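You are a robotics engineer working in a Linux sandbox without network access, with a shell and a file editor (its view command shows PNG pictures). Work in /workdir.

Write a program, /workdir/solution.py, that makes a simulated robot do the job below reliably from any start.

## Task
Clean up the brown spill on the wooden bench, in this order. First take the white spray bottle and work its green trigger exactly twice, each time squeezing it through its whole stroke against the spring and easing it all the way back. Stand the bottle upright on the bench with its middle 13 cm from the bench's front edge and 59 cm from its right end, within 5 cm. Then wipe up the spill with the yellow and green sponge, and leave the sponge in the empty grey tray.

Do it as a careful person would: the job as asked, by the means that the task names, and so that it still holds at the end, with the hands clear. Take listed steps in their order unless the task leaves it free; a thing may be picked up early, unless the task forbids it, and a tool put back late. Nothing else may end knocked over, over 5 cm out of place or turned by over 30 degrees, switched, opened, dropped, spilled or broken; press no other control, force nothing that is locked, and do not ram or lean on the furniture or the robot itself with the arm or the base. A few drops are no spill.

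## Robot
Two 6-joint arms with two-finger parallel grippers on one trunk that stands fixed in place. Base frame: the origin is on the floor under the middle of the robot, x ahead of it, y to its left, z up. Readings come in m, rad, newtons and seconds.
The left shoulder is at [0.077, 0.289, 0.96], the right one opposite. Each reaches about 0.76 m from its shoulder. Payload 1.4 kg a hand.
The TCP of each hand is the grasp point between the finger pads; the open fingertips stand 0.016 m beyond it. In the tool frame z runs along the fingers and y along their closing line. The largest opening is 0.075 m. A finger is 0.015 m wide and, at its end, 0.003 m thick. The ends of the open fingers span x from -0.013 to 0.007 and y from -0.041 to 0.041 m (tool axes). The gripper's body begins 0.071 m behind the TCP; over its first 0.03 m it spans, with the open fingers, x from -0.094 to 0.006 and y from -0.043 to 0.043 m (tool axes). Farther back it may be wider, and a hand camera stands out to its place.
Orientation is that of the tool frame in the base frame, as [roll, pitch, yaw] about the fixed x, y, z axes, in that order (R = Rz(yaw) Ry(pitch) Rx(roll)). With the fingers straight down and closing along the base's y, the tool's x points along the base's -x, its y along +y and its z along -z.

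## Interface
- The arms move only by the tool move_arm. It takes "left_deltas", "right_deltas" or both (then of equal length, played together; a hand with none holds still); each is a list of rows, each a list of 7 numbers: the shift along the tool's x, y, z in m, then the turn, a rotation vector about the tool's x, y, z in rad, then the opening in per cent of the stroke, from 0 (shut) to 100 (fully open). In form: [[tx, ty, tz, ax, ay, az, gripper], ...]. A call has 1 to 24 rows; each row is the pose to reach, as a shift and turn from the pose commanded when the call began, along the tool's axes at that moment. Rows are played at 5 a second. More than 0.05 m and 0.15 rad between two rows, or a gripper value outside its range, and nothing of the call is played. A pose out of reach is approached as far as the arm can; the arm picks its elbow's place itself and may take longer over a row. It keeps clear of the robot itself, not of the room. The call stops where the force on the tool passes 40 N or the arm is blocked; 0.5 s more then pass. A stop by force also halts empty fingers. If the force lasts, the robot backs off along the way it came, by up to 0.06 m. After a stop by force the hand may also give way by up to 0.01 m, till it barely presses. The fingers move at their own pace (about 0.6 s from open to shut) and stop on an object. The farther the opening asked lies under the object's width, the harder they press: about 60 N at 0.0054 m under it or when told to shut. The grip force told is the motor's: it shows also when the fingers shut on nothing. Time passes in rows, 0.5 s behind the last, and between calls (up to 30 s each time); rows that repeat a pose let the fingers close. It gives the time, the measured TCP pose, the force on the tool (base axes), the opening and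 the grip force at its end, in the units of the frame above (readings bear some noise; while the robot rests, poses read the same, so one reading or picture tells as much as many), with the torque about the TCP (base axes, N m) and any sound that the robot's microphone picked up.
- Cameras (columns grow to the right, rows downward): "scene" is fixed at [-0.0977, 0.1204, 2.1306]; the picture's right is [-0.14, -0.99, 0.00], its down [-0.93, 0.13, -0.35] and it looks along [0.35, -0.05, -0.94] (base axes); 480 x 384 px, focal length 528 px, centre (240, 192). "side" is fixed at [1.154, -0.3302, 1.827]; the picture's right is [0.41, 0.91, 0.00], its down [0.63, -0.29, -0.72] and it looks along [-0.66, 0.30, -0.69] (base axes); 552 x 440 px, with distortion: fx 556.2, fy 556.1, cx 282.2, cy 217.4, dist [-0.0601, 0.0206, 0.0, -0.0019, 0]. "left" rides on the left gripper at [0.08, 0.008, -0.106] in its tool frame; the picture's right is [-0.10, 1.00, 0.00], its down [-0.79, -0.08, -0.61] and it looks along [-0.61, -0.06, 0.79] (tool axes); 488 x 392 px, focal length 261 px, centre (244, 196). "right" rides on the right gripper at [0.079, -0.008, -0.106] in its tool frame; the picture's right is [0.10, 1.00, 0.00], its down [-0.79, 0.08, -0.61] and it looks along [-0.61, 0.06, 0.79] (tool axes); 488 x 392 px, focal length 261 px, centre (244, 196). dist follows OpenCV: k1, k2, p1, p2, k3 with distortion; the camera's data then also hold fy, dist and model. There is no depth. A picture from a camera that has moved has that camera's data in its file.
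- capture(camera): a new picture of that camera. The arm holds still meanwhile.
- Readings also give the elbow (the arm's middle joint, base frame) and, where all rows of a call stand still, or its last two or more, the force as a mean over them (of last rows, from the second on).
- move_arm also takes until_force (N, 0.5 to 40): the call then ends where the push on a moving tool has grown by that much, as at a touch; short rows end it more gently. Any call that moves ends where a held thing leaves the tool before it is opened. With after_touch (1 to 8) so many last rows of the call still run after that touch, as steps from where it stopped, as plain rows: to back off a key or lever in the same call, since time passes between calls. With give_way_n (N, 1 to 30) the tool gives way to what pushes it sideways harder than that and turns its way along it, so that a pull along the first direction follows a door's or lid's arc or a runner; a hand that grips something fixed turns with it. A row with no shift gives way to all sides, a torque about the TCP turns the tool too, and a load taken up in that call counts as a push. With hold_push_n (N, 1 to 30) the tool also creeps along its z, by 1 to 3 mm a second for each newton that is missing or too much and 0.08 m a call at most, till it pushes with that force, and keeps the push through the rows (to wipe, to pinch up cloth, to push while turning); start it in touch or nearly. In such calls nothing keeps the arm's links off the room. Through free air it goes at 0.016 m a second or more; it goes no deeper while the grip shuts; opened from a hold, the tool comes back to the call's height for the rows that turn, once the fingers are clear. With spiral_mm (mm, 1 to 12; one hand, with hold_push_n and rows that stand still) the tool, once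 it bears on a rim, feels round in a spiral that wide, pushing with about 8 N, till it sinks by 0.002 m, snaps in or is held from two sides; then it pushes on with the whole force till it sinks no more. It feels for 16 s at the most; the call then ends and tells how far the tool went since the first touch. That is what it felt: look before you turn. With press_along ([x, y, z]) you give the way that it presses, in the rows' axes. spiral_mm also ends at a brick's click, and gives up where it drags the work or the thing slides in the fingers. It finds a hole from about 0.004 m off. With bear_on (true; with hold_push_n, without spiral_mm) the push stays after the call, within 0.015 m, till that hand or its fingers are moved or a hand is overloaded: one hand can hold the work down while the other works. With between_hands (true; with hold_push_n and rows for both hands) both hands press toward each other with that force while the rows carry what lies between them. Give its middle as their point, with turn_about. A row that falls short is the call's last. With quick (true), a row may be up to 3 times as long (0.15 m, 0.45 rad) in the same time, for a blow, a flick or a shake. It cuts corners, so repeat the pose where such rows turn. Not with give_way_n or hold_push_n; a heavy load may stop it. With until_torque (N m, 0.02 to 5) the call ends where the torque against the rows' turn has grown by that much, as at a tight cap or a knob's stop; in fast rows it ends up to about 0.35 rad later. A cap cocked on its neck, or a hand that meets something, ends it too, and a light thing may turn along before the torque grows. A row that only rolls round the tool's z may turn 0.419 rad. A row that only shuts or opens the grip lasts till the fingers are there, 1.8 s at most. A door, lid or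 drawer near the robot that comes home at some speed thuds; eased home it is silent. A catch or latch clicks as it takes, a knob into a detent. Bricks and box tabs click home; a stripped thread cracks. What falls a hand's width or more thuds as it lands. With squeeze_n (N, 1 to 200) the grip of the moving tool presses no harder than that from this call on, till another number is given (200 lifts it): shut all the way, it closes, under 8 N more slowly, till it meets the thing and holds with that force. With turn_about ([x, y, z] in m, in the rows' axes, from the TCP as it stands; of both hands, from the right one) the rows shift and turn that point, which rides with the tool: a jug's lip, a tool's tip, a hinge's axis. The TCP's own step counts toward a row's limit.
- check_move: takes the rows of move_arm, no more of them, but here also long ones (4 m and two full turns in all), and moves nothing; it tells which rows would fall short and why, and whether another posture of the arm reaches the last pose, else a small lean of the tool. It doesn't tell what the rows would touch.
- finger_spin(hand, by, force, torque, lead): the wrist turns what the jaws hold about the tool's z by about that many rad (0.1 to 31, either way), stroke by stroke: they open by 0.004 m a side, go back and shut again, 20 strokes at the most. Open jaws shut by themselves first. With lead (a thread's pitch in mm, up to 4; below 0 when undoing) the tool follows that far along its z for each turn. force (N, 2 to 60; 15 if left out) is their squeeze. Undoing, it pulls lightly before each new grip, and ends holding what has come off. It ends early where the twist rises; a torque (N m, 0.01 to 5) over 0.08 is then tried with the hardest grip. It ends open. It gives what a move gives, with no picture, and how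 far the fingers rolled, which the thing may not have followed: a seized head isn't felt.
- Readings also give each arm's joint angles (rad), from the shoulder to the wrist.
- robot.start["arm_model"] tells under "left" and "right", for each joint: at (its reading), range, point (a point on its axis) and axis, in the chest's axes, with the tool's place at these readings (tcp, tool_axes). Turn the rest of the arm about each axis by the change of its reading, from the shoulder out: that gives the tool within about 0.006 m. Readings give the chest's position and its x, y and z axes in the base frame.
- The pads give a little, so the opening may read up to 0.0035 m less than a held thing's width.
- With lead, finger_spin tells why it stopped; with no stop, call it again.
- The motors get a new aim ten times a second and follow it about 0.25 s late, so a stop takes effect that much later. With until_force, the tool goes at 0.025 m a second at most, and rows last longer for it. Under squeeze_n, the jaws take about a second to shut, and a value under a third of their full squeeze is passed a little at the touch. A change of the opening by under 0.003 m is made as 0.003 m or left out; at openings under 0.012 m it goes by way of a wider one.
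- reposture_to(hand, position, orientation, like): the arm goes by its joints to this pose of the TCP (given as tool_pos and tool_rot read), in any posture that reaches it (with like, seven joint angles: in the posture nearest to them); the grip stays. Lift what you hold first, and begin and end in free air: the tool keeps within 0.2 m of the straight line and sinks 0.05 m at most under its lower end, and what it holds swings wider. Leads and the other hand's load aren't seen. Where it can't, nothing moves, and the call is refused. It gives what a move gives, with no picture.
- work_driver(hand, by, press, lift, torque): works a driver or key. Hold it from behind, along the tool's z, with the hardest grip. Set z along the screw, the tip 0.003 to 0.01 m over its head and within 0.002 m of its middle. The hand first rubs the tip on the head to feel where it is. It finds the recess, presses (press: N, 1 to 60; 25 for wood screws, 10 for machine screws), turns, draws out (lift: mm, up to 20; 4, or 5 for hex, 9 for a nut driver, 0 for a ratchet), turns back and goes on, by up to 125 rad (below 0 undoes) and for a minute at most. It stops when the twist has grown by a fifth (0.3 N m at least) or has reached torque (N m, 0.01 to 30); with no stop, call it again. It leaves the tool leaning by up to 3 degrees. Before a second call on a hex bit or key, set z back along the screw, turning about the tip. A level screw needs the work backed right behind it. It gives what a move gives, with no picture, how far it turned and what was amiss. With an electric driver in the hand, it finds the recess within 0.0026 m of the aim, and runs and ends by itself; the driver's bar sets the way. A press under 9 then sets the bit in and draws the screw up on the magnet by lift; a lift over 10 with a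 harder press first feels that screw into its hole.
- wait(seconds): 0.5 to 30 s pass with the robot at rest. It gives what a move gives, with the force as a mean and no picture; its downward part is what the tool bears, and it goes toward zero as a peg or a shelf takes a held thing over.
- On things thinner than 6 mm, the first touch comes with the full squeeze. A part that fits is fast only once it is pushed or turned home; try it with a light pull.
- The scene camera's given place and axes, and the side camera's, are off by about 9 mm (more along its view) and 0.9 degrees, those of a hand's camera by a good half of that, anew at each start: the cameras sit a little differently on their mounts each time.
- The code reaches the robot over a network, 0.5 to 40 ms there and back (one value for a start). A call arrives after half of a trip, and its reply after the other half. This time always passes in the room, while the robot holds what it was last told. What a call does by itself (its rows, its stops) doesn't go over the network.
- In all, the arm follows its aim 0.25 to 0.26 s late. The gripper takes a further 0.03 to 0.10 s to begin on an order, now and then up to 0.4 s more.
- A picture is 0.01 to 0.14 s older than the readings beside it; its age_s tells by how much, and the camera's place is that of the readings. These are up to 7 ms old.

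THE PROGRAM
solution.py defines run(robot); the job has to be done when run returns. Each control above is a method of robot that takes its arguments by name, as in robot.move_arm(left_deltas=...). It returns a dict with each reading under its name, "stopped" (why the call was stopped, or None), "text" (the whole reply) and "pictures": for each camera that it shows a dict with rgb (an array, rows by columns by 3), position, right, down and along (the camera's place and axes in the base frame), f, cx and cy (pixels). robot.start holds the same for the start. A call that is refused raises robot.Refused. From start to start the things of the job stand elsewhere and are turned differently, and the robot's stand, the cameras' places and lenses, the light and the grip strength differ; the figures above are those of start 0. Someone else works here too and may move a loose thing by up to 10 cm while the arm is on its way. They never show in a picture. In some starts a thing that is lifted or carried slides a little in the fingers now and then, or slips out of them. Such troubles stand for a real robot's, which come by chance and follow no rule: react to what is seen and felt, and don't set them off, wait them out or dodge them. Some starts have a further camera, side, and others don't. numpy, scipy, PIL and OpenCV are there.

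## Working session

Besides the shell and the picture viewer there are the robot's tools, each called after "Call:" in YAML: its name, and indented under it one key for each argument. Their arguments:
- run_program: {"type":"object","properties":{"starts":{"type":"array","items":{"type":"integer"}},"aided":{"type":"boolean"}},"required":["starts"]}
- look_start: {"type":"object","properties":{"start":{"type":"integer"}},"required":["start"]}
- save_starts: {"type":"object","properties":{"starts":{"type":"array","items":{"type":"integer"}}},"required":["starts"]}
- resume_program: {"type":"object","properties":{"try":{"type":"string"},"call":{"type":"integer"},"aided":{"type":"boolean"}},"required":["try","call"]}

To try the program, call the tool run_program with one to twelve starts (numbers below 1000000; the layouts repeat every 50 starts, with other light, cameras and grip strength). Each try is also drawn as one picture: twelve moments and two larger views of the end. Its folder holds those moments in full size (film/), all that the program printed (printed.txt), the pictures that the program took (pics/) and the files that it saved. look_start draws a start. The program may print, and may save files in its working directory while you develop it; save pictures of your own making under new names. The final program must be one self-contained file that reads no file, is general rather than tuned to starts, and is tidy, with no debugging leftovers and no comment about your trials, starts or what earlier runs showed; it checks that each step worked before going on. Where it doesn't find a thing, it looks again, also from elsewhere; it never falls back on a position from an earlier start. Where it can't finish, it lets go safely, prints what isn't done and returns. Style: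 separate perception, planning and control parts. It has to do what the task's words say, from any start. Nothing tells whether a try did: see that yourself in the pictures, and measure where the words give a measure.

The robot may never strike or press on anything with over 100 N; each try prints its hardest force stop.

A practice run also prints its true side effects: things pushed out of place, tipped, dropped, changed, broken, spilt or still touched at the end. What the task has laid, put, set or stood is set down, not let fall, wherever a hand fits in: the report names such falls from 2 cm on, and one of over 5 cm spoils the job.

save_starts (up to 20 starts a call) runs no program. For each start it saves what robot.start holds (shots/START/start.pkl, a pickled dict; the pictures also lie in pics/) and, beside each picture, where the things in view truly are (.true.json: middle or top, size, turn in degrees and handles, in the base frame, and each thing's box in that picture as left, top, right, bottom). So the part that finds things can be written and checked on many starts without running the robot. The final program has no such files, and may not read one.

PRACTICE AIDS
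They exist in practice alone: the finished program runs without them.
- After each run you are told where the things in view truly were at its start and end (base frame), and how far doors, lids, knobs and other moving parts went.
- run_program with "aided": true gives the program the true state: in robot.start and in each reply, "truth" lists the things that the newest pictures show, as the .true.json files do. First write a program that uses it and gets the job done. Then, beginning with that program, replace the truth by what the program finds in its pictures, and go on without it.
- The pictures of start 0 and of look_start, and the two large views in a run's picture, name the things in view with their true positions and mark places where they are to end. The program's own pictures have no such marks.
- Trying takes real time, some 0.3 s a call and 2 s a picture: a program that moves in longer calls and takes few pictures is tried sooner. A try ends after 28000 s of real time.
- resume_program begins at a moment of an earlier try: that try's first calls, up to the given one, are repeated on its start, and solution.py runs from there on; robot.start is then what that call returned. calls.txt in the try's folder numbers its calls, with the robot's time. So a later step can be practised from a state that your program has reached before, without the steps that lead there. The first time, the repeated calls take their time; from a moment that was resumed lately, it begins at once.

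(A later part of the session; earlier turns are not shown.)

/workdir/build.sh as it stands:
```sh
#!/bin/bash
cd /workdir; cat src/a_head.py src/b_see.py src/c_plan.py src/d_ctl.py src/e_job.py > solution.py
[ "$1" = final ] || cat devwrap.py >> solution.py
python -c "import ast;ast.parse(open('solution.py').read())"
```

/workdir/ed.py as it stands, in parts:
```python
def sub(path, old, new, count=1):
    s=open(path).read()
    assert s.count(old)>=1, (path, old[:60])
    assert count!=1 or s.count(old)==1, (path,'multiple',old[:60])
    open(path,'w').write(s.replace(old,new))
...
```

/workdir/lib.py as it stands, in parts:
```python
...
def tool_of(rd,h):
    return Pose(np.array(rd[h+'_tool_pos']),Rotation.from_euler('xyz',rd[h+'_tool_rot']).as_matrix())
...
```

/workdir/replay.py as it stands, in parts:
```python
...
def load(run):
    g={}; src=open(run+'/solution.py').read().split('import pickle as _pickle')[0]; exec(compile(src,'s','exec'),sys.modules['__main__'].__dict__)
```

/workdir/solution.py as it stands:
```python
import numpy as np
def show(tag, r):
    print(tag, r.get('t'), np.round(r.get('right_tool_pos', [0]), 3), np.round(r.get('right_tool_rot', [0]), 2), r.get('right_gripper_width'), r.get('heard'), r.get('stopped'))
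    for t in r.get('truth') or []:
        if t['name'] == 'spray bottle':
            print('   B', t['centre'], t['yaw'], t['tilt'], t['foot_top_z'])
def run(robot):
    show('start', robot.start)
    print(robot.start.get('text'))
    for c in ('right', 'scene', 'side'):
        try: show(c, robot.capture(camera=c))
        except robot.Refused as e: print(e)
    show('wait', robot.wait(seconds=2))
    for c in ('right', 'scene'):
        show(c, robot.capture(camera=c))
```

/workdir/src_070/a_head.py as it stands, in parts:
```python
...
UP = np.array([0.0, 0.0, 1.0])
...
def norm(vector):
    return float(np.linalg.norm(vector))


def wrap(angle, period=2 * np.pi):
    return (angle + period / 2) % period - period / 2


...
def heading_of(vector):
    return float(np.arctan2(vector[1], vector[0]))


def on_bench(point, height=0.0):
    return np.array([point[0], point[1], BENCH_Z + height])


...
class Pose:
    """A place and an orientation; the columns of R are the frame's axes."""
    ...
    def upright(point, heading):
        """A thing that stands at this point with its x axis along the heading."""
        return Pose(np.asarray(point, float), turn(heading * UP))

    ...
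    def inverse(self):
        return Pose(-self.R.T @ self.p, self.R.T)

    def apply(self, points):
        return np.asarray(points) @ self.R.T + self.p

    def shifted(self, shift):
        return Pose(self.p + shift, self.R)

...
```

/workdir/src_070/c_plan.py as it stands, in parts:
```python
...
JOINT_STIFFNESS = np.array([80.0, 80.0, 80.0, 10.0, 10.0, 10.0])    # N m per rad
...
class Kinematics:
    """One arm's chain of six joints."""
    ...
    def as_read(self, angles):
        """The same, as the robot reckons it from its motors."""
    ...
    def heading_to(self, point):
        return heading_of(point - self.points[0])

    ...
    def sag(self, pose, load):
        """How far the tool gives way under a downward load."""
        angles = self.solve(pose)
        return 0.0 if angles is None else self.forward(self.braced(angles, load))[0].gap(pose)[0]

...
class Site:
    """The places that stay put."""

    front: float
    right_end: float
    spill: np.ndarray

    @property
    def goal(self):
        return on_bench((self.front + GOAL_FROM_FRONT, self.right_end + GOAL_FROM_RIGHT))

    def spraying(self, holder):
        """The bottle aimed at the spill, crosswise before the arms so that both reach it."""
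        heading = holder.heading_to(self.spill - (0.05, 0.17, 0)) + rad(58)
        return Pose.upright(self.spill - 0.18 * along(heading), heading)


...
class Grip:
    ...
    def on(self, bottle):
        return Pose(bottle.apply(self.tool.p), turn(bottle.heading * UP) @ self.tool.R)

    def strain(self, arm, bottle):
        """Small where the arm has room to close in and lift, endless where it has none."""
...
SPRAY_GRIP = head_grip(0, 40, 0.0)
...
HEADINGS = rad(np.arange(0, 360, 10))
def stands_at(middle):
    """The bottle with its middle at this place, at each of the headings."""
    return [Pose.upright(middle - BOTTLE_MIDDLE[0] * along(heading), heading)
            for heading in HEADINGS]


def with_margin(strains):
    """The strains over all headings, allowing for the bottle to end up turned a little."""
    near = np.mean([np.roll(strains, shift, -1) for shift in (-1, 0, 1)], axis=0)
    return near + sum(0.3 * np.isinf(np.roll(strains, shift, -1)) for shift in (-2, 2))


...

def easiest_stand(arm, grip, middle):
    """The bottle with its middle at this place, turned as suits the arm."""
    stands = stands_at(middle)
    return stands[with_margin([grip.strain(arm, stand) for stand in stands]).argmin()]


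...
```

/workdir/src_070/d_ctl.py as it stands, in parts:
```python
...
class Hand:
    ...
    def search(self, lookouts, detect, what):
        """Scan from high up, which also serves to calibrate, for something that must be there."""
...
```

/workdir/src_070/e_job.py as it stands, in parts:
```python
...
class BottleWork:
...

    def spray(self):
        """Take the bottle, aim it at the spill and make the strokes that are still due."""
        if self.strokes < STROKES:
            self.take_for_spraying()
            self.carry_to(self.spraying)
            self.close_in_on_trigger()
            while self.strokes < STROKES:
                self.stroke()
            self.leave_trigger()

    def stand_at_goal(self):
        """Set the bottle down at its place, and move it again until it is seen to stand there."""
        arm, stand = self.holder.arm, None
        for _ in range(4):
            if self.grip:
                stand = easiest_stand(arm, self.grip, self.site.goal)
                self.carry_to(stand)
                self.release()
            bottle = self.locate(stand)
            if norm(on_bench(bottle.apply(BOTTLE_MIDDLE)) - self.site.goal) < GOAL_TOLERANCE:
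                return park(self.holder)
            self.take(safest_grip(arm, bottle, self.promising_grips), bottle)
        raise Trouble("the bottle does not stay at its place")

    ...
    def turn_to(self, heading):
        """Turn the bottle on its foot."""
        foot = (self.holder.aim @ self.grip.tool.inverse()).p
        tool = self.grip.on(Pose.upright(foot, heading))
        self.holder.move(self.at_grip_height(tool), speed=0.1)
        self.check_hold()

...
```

```bash
cd /workdir && ./build.sh && cat faults.py | head -50
```

```text
# ---- dev only: injected faults ----
_FAULTS = FAULTLIST
_done = set()
def _once(name):
    if name in _FAULTS and name not in _done:
        _done.add(name); print('   FAULT', name, 'at', len(_REC.log)-1); return True
def _rng(): return np.random.default_rng(int(abs(_REC.start['left_tool_pos'][0]*1e4+_REC.start['right_tool_pos'][1]*1e5))+len(_REC.log))
def _offset(lo=0.04,hi=0.1):
    r=_rng(); d=r.uniform(lo,hi)*along(r.uniform(0,2*np.pi)); print('   offset',d); return d
_bl=BottleWork.locate
def _locate(self,guess=None):
    b=_bl(self,guess)
    return Pose.upright(b.p+_offset(),b.heading+_rng().uniform(-0.4,0.4)) if _once('bottle moved') else b
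BottleWork.locate=_locate
_sl=SpongeWork.locate_sponge
def _locs(self,place):
    s=_sl(self,place)
    return Sighting(s.pose.shifted(_offset()),s.overlap,s.evidence) if _once('sponge moved') else s
SpongeWork.locate_sponge=_locs
def _drop(hand):
    hand.set_opening(MAX_OPENING); hand.link.call('wait',seconds=1.0); hand.move(hand.aim.shifted(0.045*UP)); hand.set_opening(0.0); hand.fall_back(); raise Setback('emulated slip')
_rs=SpongeWork.remaining_stain
def _rem(self):
    if _once('drop after wipe'): _drop(self.hand)
    return _rs(self)
SpongeWork.remaining_stain=_rem
_sc=SpongeWork.scrub
def _scrub(self,remains):
    if _once('drop on spill'):
        self.hand.move(self.tool_for(wiping_path(self.hand.arm,self.stain,remains)[0]).shifted(HOVER*UP).shifted(-0.03*along(self.hand.arm.heading_to(self.site.spill)+np.pi/2))); _drop(self.hand)
    return _sc(self,remains)
SpongeWork.scrub=_scrub
_li=SpongeWork.lay_in_tray
def _lay(self):
    if _once('tray moved'): self.tray=self.tray.shifted(_offset())
    return _li(self)
SpongeWork.lay_in_tray=_lay
_wi=steps_into_tray
_rim=[]
def steps_into_tray(crosswise):
    if 'rim' in _FAULTS and not any(n=='wait' for n,k,r in _REC.log):
        if not _rim: _rim.append(int(_rng().integers(3))); print('   rim',_rim)
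        d=np.array([(0.022 if crosswise else 0.045,0,0),(-0.03 if crosswise else -0.052,0,0),(0,0.06 if crosswise else 0.04,0)][_rim[0]])
        return [ORIGIN.shifted(d+OVER_RIM*UP),ORIGIN.shifted(d+0.03*UP)]
    return _wi(crosswise)
```

Call:
run_program:
  starts: [3283]
  aided: true

```text
start 3283: the program ran to its end; ended at 321 s after 172 calls; force stops 0; side effects: none; picture: runs/073_start3283/film.png
truly, at the start (base frame, m): spray bottle trigger middle [0.482, -0.214, 0.945], turned to -0.0 degrees (shut 0.0, open 20.0); spray bottle middle [0.517, -0.202, 0.855], turned 20.0 degrees; bench front strip top [0.45, 0.0, 0.72], turned -90.0 degrees; sponge middle [0.489, 0.067, 0.736]; fittings tray middle [0.44, 0.261, 0.742], turned 71.0 degrees
truly, at the end (base frame, m): spray bottle trigger middle [0.479, -0.316, 0.945], turned to -0.0 degrees (shut 0.0, open 20.0); spray bottle middle [0.445, -0.304, 0.855], turned 160.0 degrees; bench front strip top [0.45, 0.0, 0.72], turned -90.0 degrees; sponge middle [0.446, 0.26, 0.74]; fittings tray middle [0.44, 0.261, 0.742], turned 71.0 degrees
truly, parts that move: spray bottle trigger turns from 0 (shut) to 20 (open) degrees: -0 at the start, -0 to 20 on the way, -0 at the end; screwdriver reverse button slides from 0 (shut) to 3 (open) mm: -0 at the start, -0 to -0 on the way, -0 at the end; screwdriver forward button slides from 0 (shut) to 3 (open) mm: -0 at the start, -0 to -0 on the way, -0 at the end; screwdriver bit holder turns from 0 (shut) to 360 (open) degrees: 0 at the start, 0 to 0 on the way, 0 at the end
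The job is done.
```

```bash
cd /workdir && cat > t67.py <<'EOF'
from lib import *
import re
class R:
    Refused=Exception
rows=[]
for d in sorted(glob.glob('runs/0*_start*')):
    if int(d[5:8])<25: continue
    try: log=pickle.load(open(d+'/log.pkl','rb')); notes=pickle.load(open(d+'/notes.pkl','rb'))
    except Exception: continue
    st=log[0][2]
    if 'arm_model' not in st: continue
    chest=Pose(np.array(st['chest position']),np.array(st['chest axes']).T); arm=Kinematics(st['arm_model']['right'],chest)
    prev=st
    for i,(n,k,r) in enumerate(log):
        s=r.get('stopped') or ''
        if 'left the tool' in s and 'right' in s:
            row=int(re.search(r'row (\d+)',s).group(1)); T=tool_of(r,'right'); q=np.array(r['right_joint angles'])[arm.joints]
            A=arm.as_read(q)[0]; B=arm.as_read(q-7.5*arm.as_read(q)[1][2]/JOINT_STIFFNESS)[0]
            hd=heading_of(B.R[:,2]); F=Pose.upright(B.p,hd); spring=F.R.T@(A.p-B.p)
            nxt=[o for j,nm,a,o in notes if j>i and nm=='find_bottle' and o][:2]
            off=None
            if nxt:
                o=nxt[-1]; P=Pose(o[1],o[2]); off=np.round(1000*(F.R.T@(P.apply((0,0,0.252))-B.p)))[:2]
            tr=[t for t in r.get('truth') or [] if t['name']=='spray bottle']
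            print(d[5:],i,f'row {row}/{len(k["right_deltas"])} w0={prev["right_gripper_width"]} w={r["right_gripper_width"]} z={T.p[2]-0.72:.3f} zB={B.p[2]-.72:.3f} rel={np.degrees(wrap(hd-arm.heading_to(B.p))):.0f} dip={-np.degrees(np.arcsin(B.R[2,2])):.0f} roll={np.degrees(np.arcsin(B.R[2,1])):.0f} spring',np.round(1000*spring),'off',off,r.get('heard'),[(t['tilt']) for t in tr], f'dt={r["t"]-prev["t"]:.1f}')
        if 'right_tool_pos' in r: prev=r
EOF
python t67.py
```

```text
026_start21 65 row 21/24 w0=0.0239 w=0.0 z=0.335 zB=0.281 rel=20 dip=41 roll=-0 spring [ 27. -10.  54.] off [ 4. -5.] None [4] dt=5.3
026_start33 72 row 20/24 w0=0.0239 w=0.0 z=0.312 zB=0.284 rel=60 dip=42 roll=2 spring [13. -9. 29.] off [ -1. -16.] None [10] dt=4.4
031_start43 29 row 6/24 w0=0.0238 w=0.0 z=0.320 zB=0.266 rel=38 dip=45 roll=5 spring [ 19. -11.  54.] off [-10.  -5.] None [1] dt=1.9
032_start103 54 row 15/24 w0=0.0239 w=0.0 z=0.336 zB=0.284 rel=-18 dip=41 roll=-3 spring [27.  9. 52.] off [ 9. 15.] None [] dt=4.0
032_start108 36 row 6/24 w0=0.0239 w=0.0 z=0.322 zB=0.281 rel=56 dip=40 roll=-2 spring [ 14. -11.  40.] off [ 4. -1.] None [] dt=1.5
037_start134 55 row 6/24 w0=0.0238 w=0.0 z=0.318 zB=0.267 rel=42 dip=45 roll=3 spring [ 19. -12.  50.] off [-15.   3.] None [] dt=1.9
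037_start134 77 row 10/24 w0=0.0238 w=0.0 z=0.317 zB=0.271 rel=45 dip=44 roll=2 spring [ 17. -12.  46.] off [ -2. -15.] None [] dt=2.7
037_start134 100 row 6/24 w0=0.0238 w=0.0 z=0.312 zB=0.264 rel=40 dip=45 roll=3 spring [ 20. -13.  48.] off [-11.   0.] None [] dt=2.0
038_start149 34 row 6/24 w0=0.024 w=0.0 z=0.329 zB=0.282 rel=48 dip=41 roll=-0 spring [ 16. -12.  47.] off [-7.  4.] None [] dt=2.1
038_start202 79 row 24/24 w0=0.0238 w=0.0 z=0.300 zB=0.246 rel=24 dip=42 roll=0 spring [ 28. -12.  54.] off [ -6. -11.] None [] dt=5.8
043_start205 72 row 6/24 w0=0.0238 w=0.0 z=0.344 zB=0.282 rel=35 dip=41 roll=-0 spring [ 18. -10.  63.] off [-5. -8.] None [] dt=1.7
045_start207 53 row 6/24 w0=0.0238 w=0.0 z=0.308 zB=0.271 rel=-57 dip=42 roll=-1 spring [14. 11. 37.] off [-3. -1.] None [] dt=1.5
045_start214 101 row 14/24 w0=0.0239 w=0.0 z=0.338 zB=0.280 rel=-2 dip=42 roll=-3 spring [30.  1. 58.] off [9. 1.] None [] dt=3.6
046_start227 32 row 6/24 w0=0.024 w=0.0 z=0.322 zB=0.282 rel=-56 dip=41 roll=-2 spring [14. 10. 41.] off [-2. -4.] None [] dt=1.8
046_start227 85 row 20/24 w0=0.0238 w=0.0 z=0.331 zB=0.278 rel=23 dip=42 roll=-0 spring [ 26. -11.  53.] off None None [] dt=5.1
046_start228 53 row 6/24 w0=0.0239 w=0.0 z=0.324 zB=0.284 rel=53 dip=42 roll=1 spring [ 15. -11.  40.] off [ 2. -1.] None [] dt=2.0
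048_start236 32 row 6/24 w0=0.024 w=0.0 z=0.360 zB=0.297 rel=-4 dip=39 roll=2 spring [28.  2. 64.] off [-8.  7.] None [] dt=1.7
048_start236 84 row 13/24 w0=0.024 w=0.0 z=0.344 zB=0.298 rel=36 dip=38 roll=1 spring [ 19. -12.  46.] off [21.  1.] None [] dt=3.6
070_start2269 49 row 3/11 w0=0.036 w=0.024 z=0.254 zB=0.220 rel=-59 dip=45 roll=-5 spring [14. 13. 34.] off [16. 21.] None [] dt=1.6
070_start2273 81 row 19/24 w0=0.0238 w=0.0 z=0.318 zB=0.271 rel=24 dip=45 roll=-1 spring [ 26. -12.  47.] off [ -9. -12.] None [] dt=4.7
070_start2274 77 row 6/24 w0=0.024 w=0.0 z=0.322 zB=0.277 rel=49 dip=43 roll=3 spring [ 16. -11.  46.] off [-6. -0.] None [] dt=1.8
070_start2277 32 row 7/24 w0=0.0239 w=0.0 z=0.324 zB=0.283 rel=-56 dip=41 roll=-2 spring [14. 10. 40.] off [2. 6.] None [] dt=1.9
```

```bash
cd /workdir && ls runs/047_start227; wc -l runs/047_start227/solution.py; tail -25 runs/047_start227/solution.py; cat runs/047_start227/printed.txt | head -20; python lg.py runs/046_start227 78 88 rj
```

```text
calls.txt
film
film.png
pics
printed.txt
solution.py
10 runs/047_start227/solution.py

import numpy as np
ROWS=[[-0.0018824984487080254, -0.00011722534369162929, -0.001366463459374856, 4.502613771892877e-05, -1.9347051396182218e-05, -1.893657515383757e-05, 0.0], [-0.005760201369425899, -0.0003465843978402994, -0.0041877638669109984, 9.38431613033189e-05, -4.025083693010836e-05, -3.849328906389771e-05, 0.0], [-0.010397966452407315, -0.0006384565966870426, -0.007557266695795928, 0.00011293824530653807, -4.828855755977119e-05, -4.3097741926748266e-05, 0.0], [-0.014274402762457172, -0.0009148797404214815, -0.010363109791593716, 9.369241817226081e-05, -3.984253270990345e-05, -3.117021715438631e-05, 0.0], [-0.016158314557169207, -0.0010750256636964384, -0.011719059617412264, 4.384063261104169e-05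, -1.8388066309247824e-05, -1.0693325202582956e-05, 0.0], [-0.015807146376141, -0.0019445596498539608, -0.01261047754998057, 0.014808765639607719, 0.000726240145692938, 0.009091561410341724, 0.0], [-0.015144951473323065, -0.003519511017629706, -0.014204352793411812, 0.04187284224910051, 0.0023952745343017562, 0.02553299573092019, 0.0], [-0.014247732891695453, -0.005730788835582534, -0.016508355588749746, 0.08012660864439888, 0.00442978264459323, 0.049073904929072064, 0.0], [-0.013155050316947303, -0.008481978314828553, -0.01945254492031301, 0.12836815965672388, 0.006692970243223867, 0.07905222585502608, 0.0], [-0.011928468506797518, -0.01163729249318568, -0.022941207901613914, 0.18473048861473915, 0.008828228775586405, 0.11455004738990646, 0.0], [-0.010628402053416863, -0.015033522650678033, -0.0268388698807851, 0.24684407173714634, 0.01046730516433971, 0.1543421264208722, 0.0], [-0.009305769277318743, -0.018494637867388475, -0.030974016679913285, 0.3119516619786586, 0.01133434761647535, 0.19690101696064785, 0.0], [-0.007999565224181215, -0.021849285152671594, -0.03515025917418568, 0.37709014507759087, 0.01132878783455409, 0.2404410801074076, 0.0], [-0.006741733187931809, -0.0249466760174748, -0.039163414309711486, 0.4393049485965639, 0.010546214596772985, 0.2830039847332512, 0.0], [-0.0055661260739953144, -0.027667083806216963, -0.042820520505757464, 0.49585110071147903, 0.00923303551107038, 0.3225762555219346, 0.0], [-0.004515631209272342, -0.02992549391491739, -0.04595605178606221, 0.5443493846900619, 0.007703841922862258, 0.35722614236624733, 0.0], [-0.0036425829555944977, -0.03166927523155161, -0.0484419986113126, 0.5828897025976959, 0.006260148551641295, 0.385246339692507, 0.0], [-0.003042380010517154, -0.03287716083969172, -0.05022800954587048, 0.6101259398258835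, 0.004730743523981755, 0.40522701616799367, 0.0], [-0.0026484878664327915, -0.033529430255465176, -0.051168693300849166, 0.6251244490591087, 0.004368990153848514, 0.4164376234750896, 0.0], [0.0010911899144486759, -0.03308784479420834, -0.04857332282980176, 0.624426218517553, 0.005673647890176697, 0.4175939126017124, 0.0], [0.008811801898804816, -0.032238504771089915, -0.04318752263186387, 0.6230960486910528, 0.008216630600223668, 0.41990285123741755, 0.0], [0.0180701407094499, -0.031144985218028665, -0.03675944066985948, 0.6214418115525107, 0.011340843245384612, 0.4227130056508995, 0.0], [0.02582043451167404, -0.03019465275178801, -0.03139195224264635, 0.6200465544932039, 0.013966767614133884, 0.42507226318435926, 0.0], [0.029581326722713075, -0.029693459784340348, -0.028804016950479294, 0.619330672536012, 0.015292084578078485, 0.42624416770651946, 0.0]]
def tell(tag,r):
    for t in r.get('truth') or []:
        if t['name']=='spray bottle': print(tag,t['centre'],'yaw',t['yaw'],'tilt',t['tilt'],'foot',t['foot_top_z'],r.get('right_tool_pos'),r.get('stopped'))
def run(robot):
    tell('start',robot.capture(camera='scene'))
    tell('move',robot.move_arm(right_deltas=ROWS))
    for i in range(3): tell('cap',robot.capture(camera='scene')); robot.wait(seconds=0.5)
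start [0.472, -0.177, 0.871] yaw -105.0 tilt 0 foot [0.736, 1.007] None None
move [0.484, -0.221, 0.855] yaw -148.0 tilt 1 foot [0.72, 0.991] [0.488, -0.2179, 0.981] None
cap [0.484, -0.221, 0.855] yaw -148.0 tilt 1 foot [0.72, 0.991] None None
cap [0.484, -0.221, 0.855] yaw -148.0 tilt 1 foot [0.72, 0.991] None None
cap [0.484, -0.221, 0.855] yaw -148.0 tilt 1 foot [0.72, 0.991] None None
78 move l14 squ=30 |[ 0.475 -0.172  0.993] h75 d39 w=0.0238 ff=60 F=[-1  0 -7] q=[ 0.08  0.34  0.    1.5   0.91  0.75 -1.1 ] heard click
79 move l14 |[ 0.475 -0.173  0.992] h75 d39 w=0.0238 ff=60 F=[ 0  0 -7] q=[ 0.08  0.34  0.    1.5   0.91  0.76 -1.1 ]
80 move l3 |[ 0.475 -0.173  0.992] h75 d39 w=0.0238 ff=60 F=[-1  0 -7] q=[ 0.08  0.34  0.    1.5   0.91  0.76 -1.1 ]
81 move l7 |[ 0.475 -0.173  0.992] h75 d39 w=0.0238 ff=60 F=[-1  0 -7] q=[ 0.08  0.34  0.    1.5   0.91  0.76 -1.1 ]
82 move l5 |[ 0.475 -0.173  0.992] h75 d39 w=0.0238 ff=60 F=[ 0  0 -8] q=[ 0.08  0.34  0.    1.5   0.91  0.76 -1.1 ]
83 move l24 |[ 0.475 -0.173  0.992] h75 d39 w=0.0238 ff=60 F=[ 0  0 -7] q=[ 0.08  0.34  0.    1.5   0.91  0.76 -1.1 ]
84 move l4 |[ 0.475 -0.173  0.991] h75 d39 w=0.0238 ff=60 F=[ 0  0 -7] q=[ 0.08  0.34  0.    1.5   0.91  0.76 -1.1 ]
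85 move r24 |[ 0.504 -0.213  1.051] h31 d31 w=0.0 ff=44 F=[ 0 -1 -1] q=[ 0.09  0.02  0.    1.82  0.32  1.19 -0.36] STOP stopped in row 20 (right hand): the held thing left the tool
86 move r17 |[ 0.504 -0.213  1.051] h31 d31 w=0.0751 ff=0 F=[0 0 0] q=[ 0.09  0.02  0.    1.82  0.32  1.19 -0.36] heard thud, thud
87 move r7 |[ 0.442 -0.25   1.052] h31 d31 w=0.0751 ff=0 F=[4 1 2] q=[-0.02 -0.22  0.    2.03  0.38  1.1  -0.43]
88 move r11 |[ 0.368 -0.175  1.107] h20 d54 w=0.0751 ff=0 F=[-3 -3 -4] q=[ 0.4  -0.09  0.    1.47  1.13  1.6   0.  ]
```

```bash
cd /workdir && sed -n 82,88p runs/046_start227/calls.txt; python - <<'EOF'
import pickle
log=pickle.load(open('runs/046_start227/log.pkl','rb'))
for i in (83,84,85): print(i,log[i][0],log[i][2]['t'],{k:v for k,v in log[i][1].items() if 'deltas' not in k})
rows=log[85][1]['right_deltas']
open('probe5.py','w').write(f'''
import numpy as np
ROWS={rows}
N=24
def tell(tag,r):
    for t in r.get('truth') or []:
        if t['name']=='spray bottle': print(tag,r.get('t'),t['centre'],'yaw',t['yaw'],'tilt',t['tilt'],'foot',t['foot_top_z'],r.get('right_tool_pos'),r.get('right_gripper_width'),r.get('stopped'))
def run(robot):
    tell('start',robot.start)
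    tell('move',robot.move_arm(right_deltas=ROWS[:N]))
    for i in range(2): tell('cap',robot.capture(camera='scene')); robot.wait(seconds=0.5)
''')
EOF
cp probe5.py solution.py
```

```text
82 147.4 s move_arm
83 152.7 s move_arm
84 154.1 s move_arm
85 159.2 s move_arm
86 163.4 s move_arm
87 165.3 s move_arm
88 168.1 s move_arm
83 move_arm 152.7 {}
84 move_arm 154.1 {}
85 move_arm 159.2 {}
```

Call:
resume_program:
  try: "046_start227"
  call: 84
  aided: true

```text
start 227: the program ran to its end; ended at 161 s after 5 calls; force stops 0; side effects: sponge was laid on the spill, not wiped over it; picture: runs/074_start227/film.png
truly, at the start (base frame, m): spray bottle trigger middle [0.525, -0.134, 0.945], turned to -0.0 degrees (shut 0.0, open 20.0); spray bottle middle [0.494, -0.114, 0.855], turned 147.0 degrees; bench front strip top [0.5, 0.05, 0.72], turned -90.0 degrees; sponge middle [0.543, 0.146, 0.736]; fittings tray middle [0.468, 0.328, 0.742], turned -165.0 degrees
truly, at the end (base frame, m): spray bottle trigger middle [0.505, -0.198, 0.945], turned to -0.0 degrees (shut 0.0, open 20.0); spray bottle middle [0.476, -0.22, 0.855], turned -143.0 degrees; bench front strip top [0.5, 0.05, 0.72], turned -90.0 degrees; sponge middle [0.543, 0.146, 0.736]; fittings tray middle [0.468, 0.328, 0.742], turned -165.0 degrees; left door panel middle [0.796, -0.225, 0.78], turned 1.0 degrees; padded batten middle [0.8, -0.315, 0.743], turned -89.0 degrees
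truly, parts that move: spray bottle trigger turns from 0 (shut) to 20 (open) degrees: -0 at the start, -0 to 20 on the way, -0 at the end
start 154.1 [0.472, -0.177, 0.871] yaw -105.0 tilt 0 foot [0.736, 1.007] [0.475, -0.173, 0.9915] 0.0238 None
move 158.8 [0.462, -0.216, 0.858] yaw -143.0 tilt 6 foot [0.718, 0.998] [0.5064, -0.2126, 1.0556] 0.0 stopped in row 20 (right hand): the held thing left the tool; the commanded pose is now the measured one
cap None [0.461, -0.219, 0.858] yaw -143.0 tilt 6 foot [0.717, 0.999] None None None
cap None [0.474, -0.218, 0.855] yaw -143.0 tilt 1 foot [0.72, 0.991] None None None
```

```bash
cd /workdir && sed 's/^N=24/N=18/' probe5.py > solution.py
```

```text
(no output)
```

Call:
resume_program:
  try: "046_start227"
  call: 84
  aided: true

```text
start 227: the program ran to its end; ended at 160 s after 5 calls; force stops 0; side effects: spray is still touched; sponge was laid on the spill, not wiped over it; picture: runs/075_start227/film.png
truly, at the start (base frame, m): spray bottle trigger middle [0.525, -0.134, 0.945], turned to -0.0 degrees (shut 0.0, open 20.0); spray bottle middle [0.494, -0.114, 0.855], turned 147.0 degrees; bench front strip top [0.5, 0.05, 0.72], turned -90.0 degrees; sponge middle [0.543, 0.146, 0.736]; fittings tray middle [0.468, 0.328, 0.742], turned -165.0 degrees
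truly, at the end (base frame, m): spray bottle trigger middle [0.511, -0.201, 0.972], turned to -0.0 degrees (shut 0.0, open 20.0); spray bottle middle [0.478, -0.222, 0.882], turned -146.0 degrees; bench front strip top [0.5, 0.05, 0.72], turned -90.0 degrees; sponge middle [0.543, 0.146, 0.736]; fittings tray middle [0.468, 0.328, 0.742], turned -165.0 degrees; left door panel middle [0.796, -0.225, 0.78], turned 1.0 degrees; padded batten middle [0.8, -0.315, 0.743], turned -89.0 degrees
truly, parts that move: spray bottle trigger turns from 0 (shut) to 20 (open) degrees: -0 at the start, -0 to -0 on the way, -0 at the end
start 154.1 [0.472, -0.177, 0.871] yaw -105.0 tilt 0 foot [0.736, 1.007] [0.475, -0.173, 0.9915] 0.0238 None
move 158.2 [0.479, -0.222, 0.883] yaw -146.0 tilt 1 foot [0.746, 1.019] [0.4862, -0.2169, 1.0052] 0.0238 None
cap None [0.479, -0.222, 0.883] yaw -146.0 tilt 1 foot [0.746, 1.019] None None None
cap None [0.478, -0.222, 0.883] yaw -146.0 tilt 1 foot [0.746, 1.019] None None None
```

```bash
cd /workdir && python - <<'EOF'
import pickle,glob,re
out={}
for d in sorted(glob.glob('runs/0*_start*')):
    if not 25<=int(d[5:8])<=70: continue
    try: log=pickle.load(open(d+'/log.pkl','rb'))
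    except Exception: continue
    prev=log[0][2]
    for i,(n,k,r) in enumerate(log):
        s=r.get('stopped') or ''
        if 'left the tool' in s and 'right' in s and len(k['right_deltas'])==24:
            out[(d[5:],i-1)]=(prev['t'],prev['right_tool_pos'],k['right_deltas'],s[:17])
        if 'right_tool_pos' in r: prev=r
pickle.dump(out,open('slips.pkl','wb'))
for k,v in out.items(): print(k,v[0],v[3])
EOF
cat > probe6.py <<'EOF'
import numpy as np, pickle, time
SQ=0
def bottle(r):
    for t in r.get('truth') or []:
        if t['name']=='spray bottle': return t
def run(robot):
    slips=pickle.load(open('/workdir/slips.pkl','rb')); s=robot.start
    key=min(slips,key=lambda k:np.linalg.norm(np.subtract(slips[k][1],s['right_tool_pos']))+0.01*abs(slips[k][0]-s['t']))
    r=robot.move_arm(right_deltas=slips[key][2],**({'squeeze_n':SQ} if SQ else {}))
    seen=[bottle(r)]
    for i in range(6):
        time.sleep(0.06); seen.append(bottle(robot.capture(camera='scene')))
    robot.wait(seconds=3); last=bottle(robot.capture(camera='scene'))
    print('RESULT',key,'sq',SQ,'dt',round(r['t']-s['t'],1),(r['stopped'] or 'no slip')[:17],'w',r['right_gripper_width'],'tilts',[b and b['tilt'] for b in seen],'last',last and (last['tilt'],last['centre']),'first',seen[0] and seen[0]['centre'])
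EOF
cp probe6.py solution.py
```

```text
('026_start21', 64) 115.5 stopped in row 21
('026_start33', 71) 134.0 stopped in row 20
('031_start43', 28) 50.6 stopped in row 6 
('032_start103', 53) 93.7 stopped in row 15
('032_start108', 35) 59.8 stopped in row 6 
('037_start134', 54) 101.6 stopped in row 6 
('037_start134', 76) 136.5 stopped in row 10
('037_start134', 99) 172.2 stopped in row 6 
('038_start149', 33) 58.1 stopped in row 6 
('038_start202', 78) 148.5 stopped in row 24
('043_start205', 71) 132.1 stopped in row 6 
('045_start207', 52) 99.0 stopped in row 6 
('045_start214', 100) 193.7 stopped in row 14
('046_start227', 31) 54.1 stopped in row 6 
('046_start227', 84) 154.1 stopped in row 20
('046_start228', 52) 92.2 stopped in row 6 
('048_start236', 31) 56.3 stopped in row 6 
('048_start236', 83) 149.4 stopped in row 13
('070_start2273', 80) 147.2 stopped in row 19
('070_start2274', 76) 130.7 stopped in row 6 
('070_start2277', 31) 54.6 stopped in row 7 
```

Call:
resume_program:
  try: "046_start227"
  call: 84
  aided: true

```text
start 227: the program ran to its end; ended at 164 s after 9 calls; force stops 0; side effects: spray is still touched; sponge was laid on the spill, not wiped over it; picture: runs/076_start227/film.png
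truly, at the start (base frame, m): spray bottle trigger middle [0.525, -0.134, 0.945], turned to -0.0 degrees (shut 0.0, open 20.0); spray bottle middle [0.494, -0.114, 0.855], turned 147.0 degrees; bench front strip top [0.5, 0.05, 0.72], turned -90.0 degrees; sponge middle [0.543, 0.146, 0.736]; fittings tray middle [0.468, 0.328, 0.742], turned -165.0 degrees
truly, at the end (base frame, m): spray bottle trigger middle [0.51, -0.202, 0.945], turned to -0.0 degrees (shut 0.0, open 20.0); spray bottle middle [0.478, -0.222, 0.855], turned -147.0 degrees; bench front strip top [0.5, 0.05, 0.72], turned -90.0 degrees; sponge middle [0.543, 0.146, 0.736]; fittings tray middle [0.468, 0.328, 0.742], turned -165.0 degrees; left door panel middle [0.796, -0.225, 0.78], turned 1.0 degrees; padded batten middle [0.8, -0.315, 0.743], turned -89.0 degrees
truly, parts that move: spray bottle trigger turns from 0 (shut) to 20 (open) degrees: -0 at the start, -0 to -0 on the way, -0 at the end
RESULT ('046_start227', 84) sq 0 dt 5.3 no slip w 0.0238 tilts [1, 1, 1, 1, 1, 1, 1] last (1, [0.478, -0.222, 0.855]) first [0.478, -0.222, 0.855]
```

```bash
cd /workdir && sed 's/^SQ=0/SQ=25/' probe6.py > solution.py
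```

```text
(no output)
```

Call:
resume_program:
  try: "046_start227"
  call: 84
  aided: true

```text
start 227: the program ran to its end; ended at 164 s after 9 calls; force stops 0; side effects: spray is still touched; sponge was laid on the spill, not wiped over it; picture: runs/077_start227/film.png
truly, at the start (base frame, m): spray bottle trigger middle [0.525, -0.134, 0.945], turned to -0.0 degrees (shut 0.0, open 20.0); spray bottle middle [0.494, -0.114, 0.855], turned 147.0 degrees; bench front strip top [0.5, 0.05, 0.72], turned -90.0 degrees; sponge middle [0.543, 0.146, 0.736]; fittings tray middle [0.468, 0.328, 0.742], turned -165.0 degrees
truly, at the end (base frame, m): spray bottle trigger middle [0.51, -0.202, 0.945], turned to -0.0 degrees (shut 0.0, open 20.0); spray bottle middle [0.478, -0.222, 0.855], turned -148.0 degrees; bench front strip top [0.5, 0.05, 0.72], turned -90.0 degrees; sponge middle [0.543, 0.146, 0.736]; fittings tray middle [0.468, 0.328, 0.742], turned -165.0 degrees; left door panel middle [0.796, -0.225, 0.78], turned 1.0 degrees; padded batten middle [0.8, -0.315, 0.743], turned -89.0 degrees
truly, parts that move: spray bottle trigger turns from 0 (shut) to 20 (open) degrees: -0 at the start, -0 to -0 on the way, -0 at the end
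RESULT ('046_start227', 84) sq 25 dt 5.3 no slip w 0.024 tilts [1, 1, 1, 1, 1, 1, 1] last (1, [0.478, -0.222, 0.855]) first [0.478, -0.222, 0.855]
```

```bash
cd /workdir && cat > t68.py <<'EOF'
from lib import *
log=pickle.load(open('runs/070_start2264/log.pkl','rb')); st=log[0][2]
chest=Pose(np.array(st['chest position']),np.array(st['chest axes']).T); arm=Kinematics(st['arm_model']['right'],chest)
print('heading',np.arange(-30,101,10))
for bx in (0.45,0.5,0.55):
  for by in (0,0.05,0.1):
    goal=on_bench((bx,by-0.3)); stands=stands_at(goal)
    s=with_margin([SPRAY_GRIP.strain(arm,b) for b in stands]); idx=np.arange(-3,11)
    site=Site(bx-0.13,by-0.89,on_bench((bx,by-0.02))); sp=site.spraying(arm)
    print(bx,by,'spray at',np.round(sp.p[:2],2),round(np.degrees(sp.heading)),'strain',np.round(s[idx],2))
    print('                                 sag  ',np.array([round(1000*arm.sag(SPRAY_GRIP.on(stands[i]).shifted(0.03*UP),7.5)) for i in idx]))
EOF
python t68.py
```

```text
heading [-30 -20 -10   0  10  20  30  40  50  60  70  80  90 100]
0.45 0 spray at [ 0.41 -0.19] 76 strain [0.04 0.04 0.05 0.05 0.05 0.05 0.05 0.06 0.08 0.41  inf  inf  inf  inf]
                                 sag   [46 51 54 55 54 51 46 41 36 32 29 27  0  0]
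0.45 0.05 spray at [ 0.43 -0.15] 83 strain [0.05 0.04 0.04 0.05 0.05 0.04 0.05 0.05 0.07 0.08 0.43  inf  inf  inf]
                                 sag   [43 48 52 55 55 54 50 45 40 35 31 28  0  0]
0.45 0.1 spray at [ 0.45 -0.1 ] 90 strain [0.05 0.04 0.04 0.04 0.04 0.04 0.04 0.05 0.06 0.07 0.09 0.52  inf  inf]
                                 sag   [40 45 50 54 56 56 53 49 44 39 35 31 28  0]
0.5 0 spray at [ 0.45 -0.19] 74 strain [0.04 0.04 0.04 0.04 0.04 0.04 0.05 0.06 0.08 0.42  inf  inf  inf  inf]
                                 sag   [50 55 58 59 58 55 50 45 40 36 32  0  0  0]
0.5 0.05 spray at [ 0.47 -0.15] 80 strain [0.04 0.04 0.04 0.04 0.04 0.04 0.04 0.05 0.07 0.08 0.52  inf  inf  inf]
                                 sag   [47 52 56 58 59 57 53 49 43 39 35 32  0  0]
0.5 0.1 spray at [ 0.49 -0.1 ] 86 strain [0.05 0.04 0.04 0.04 0.04 0.04 0.04 0.05 0.06 0.07 0.4   inf  inf  inf]
                                 sag   [45 50 54 58 59 59 56 52 47 42 38 34  0  0]
0.55 0 spray at [ 0.49 -0.19] 72 strain [0.04 0.04 0.04 0.03 0.04 0.04 0.05 0.06 0.38  inf  inf  inf  inf  inf]
                                 sag   [54 58 61 62 61 58 54 49 44 40 36  0  0  0]
0.55 0.05 spray at [ 0.51 -0.15] 78 strain [0.04 0.04 0.04 0.03 0.04 0.04 0.04 0.05 0.07 0.4   inf  inf  inf  inf]
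                                 sag   [52 56 60 62 62 60 57 52 47 42 38  0  0  0]
0.55 0.1 spray at [ 0.53 -0.1 ] 83 strain [0.05 0.04 0.04 0.04 0.03 0.04 0.04 0.05 0.06 0.37  inf  inf  inf  inf]
                                 sag   [49 54 59 62 63 62 60 56 51 46 41 37  0  0]
```

```bash
cd /workdir && python - <<'EOF'
from ed import *
sub('src/c_plan.py','''def easiest_stand(arm, grip, middle):
    """The bottle with its middle at this place, turned as suits the arm."""
    stands = stands_at(middle)
    return stands[with_margin([grip.strain(arm, stand) for stand in stands]).argmin()]
''','''def easiest_stand(arm, grip, middle, heading):
    """The bottle with its middle at this place, turned from its heading only as the arm needs."""
    stands = stands_at(middle)
    strains = with_margin([grip.strain(arm, stand) for stand in stands])
    return stands[(strains + 0.15 * np.abs(wrap(HEADINGS - heading))).argmin()]
''')
p='src/e_job.py'
sub(p,'''                stand = easiest_stand(arm, self.grip, self.site.goal)
''','''                stand = easiest_stand(arm, self.grip, self.site.goal, self.held.heading)
''')
sub(p,'''    def spray(self):
''','''    @property
    def held(self):
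        """The bottle where the right hand means to hold it."""
        return self.holder.aim @ self.grip.tool.inverse()

    def spray(self):
''')
sub(p,'''        foot = (self.holder.aim @ self.grip.tool.inverse()).p
        tool = self.grip.on(Pose.upright(foot, heading))
''','''        tool = self.grip.on(Pose.upright(self.held.p, heading))
''')
EOF
./build.sh; python - <<'EOF'
import pickle,glob
for d in sorted(glob.glob('runs/070*')):
    log=pickle.load(open(d+'/log.pkl','rb')); s=''
    for n,k,r in log:
        if len(k.get('right_deltas',[]))==24 and k['right_deltas'][0][6]==0: s+='h'
        elif 'click' in str(r.get('heard')): s+='*'
        elif 'right_deltas' in k and k['right_deltas'][-1][6]>0 and s and s[-1]=='h': s+=' '
    print(d,s)
EOF
```

```text
runs/070_start2264 h h h**hh 
runs/070_start2265 h h**hh 
runs/070_start2266 hh**hh 
runs/070_start2267 hh**hh 
runs/070_start2268 hh**hh 
runs/070_start2269 hh**hh 
runs/070_start2270 h h**hh 
runs/070_start2271 h**hh 
runs/070_start2272 hh**hh 
runs/070_start2273 hh**h h 
runs/070_start2274 h h h**hh 
runs/070_start2277 h hh**hh 
```

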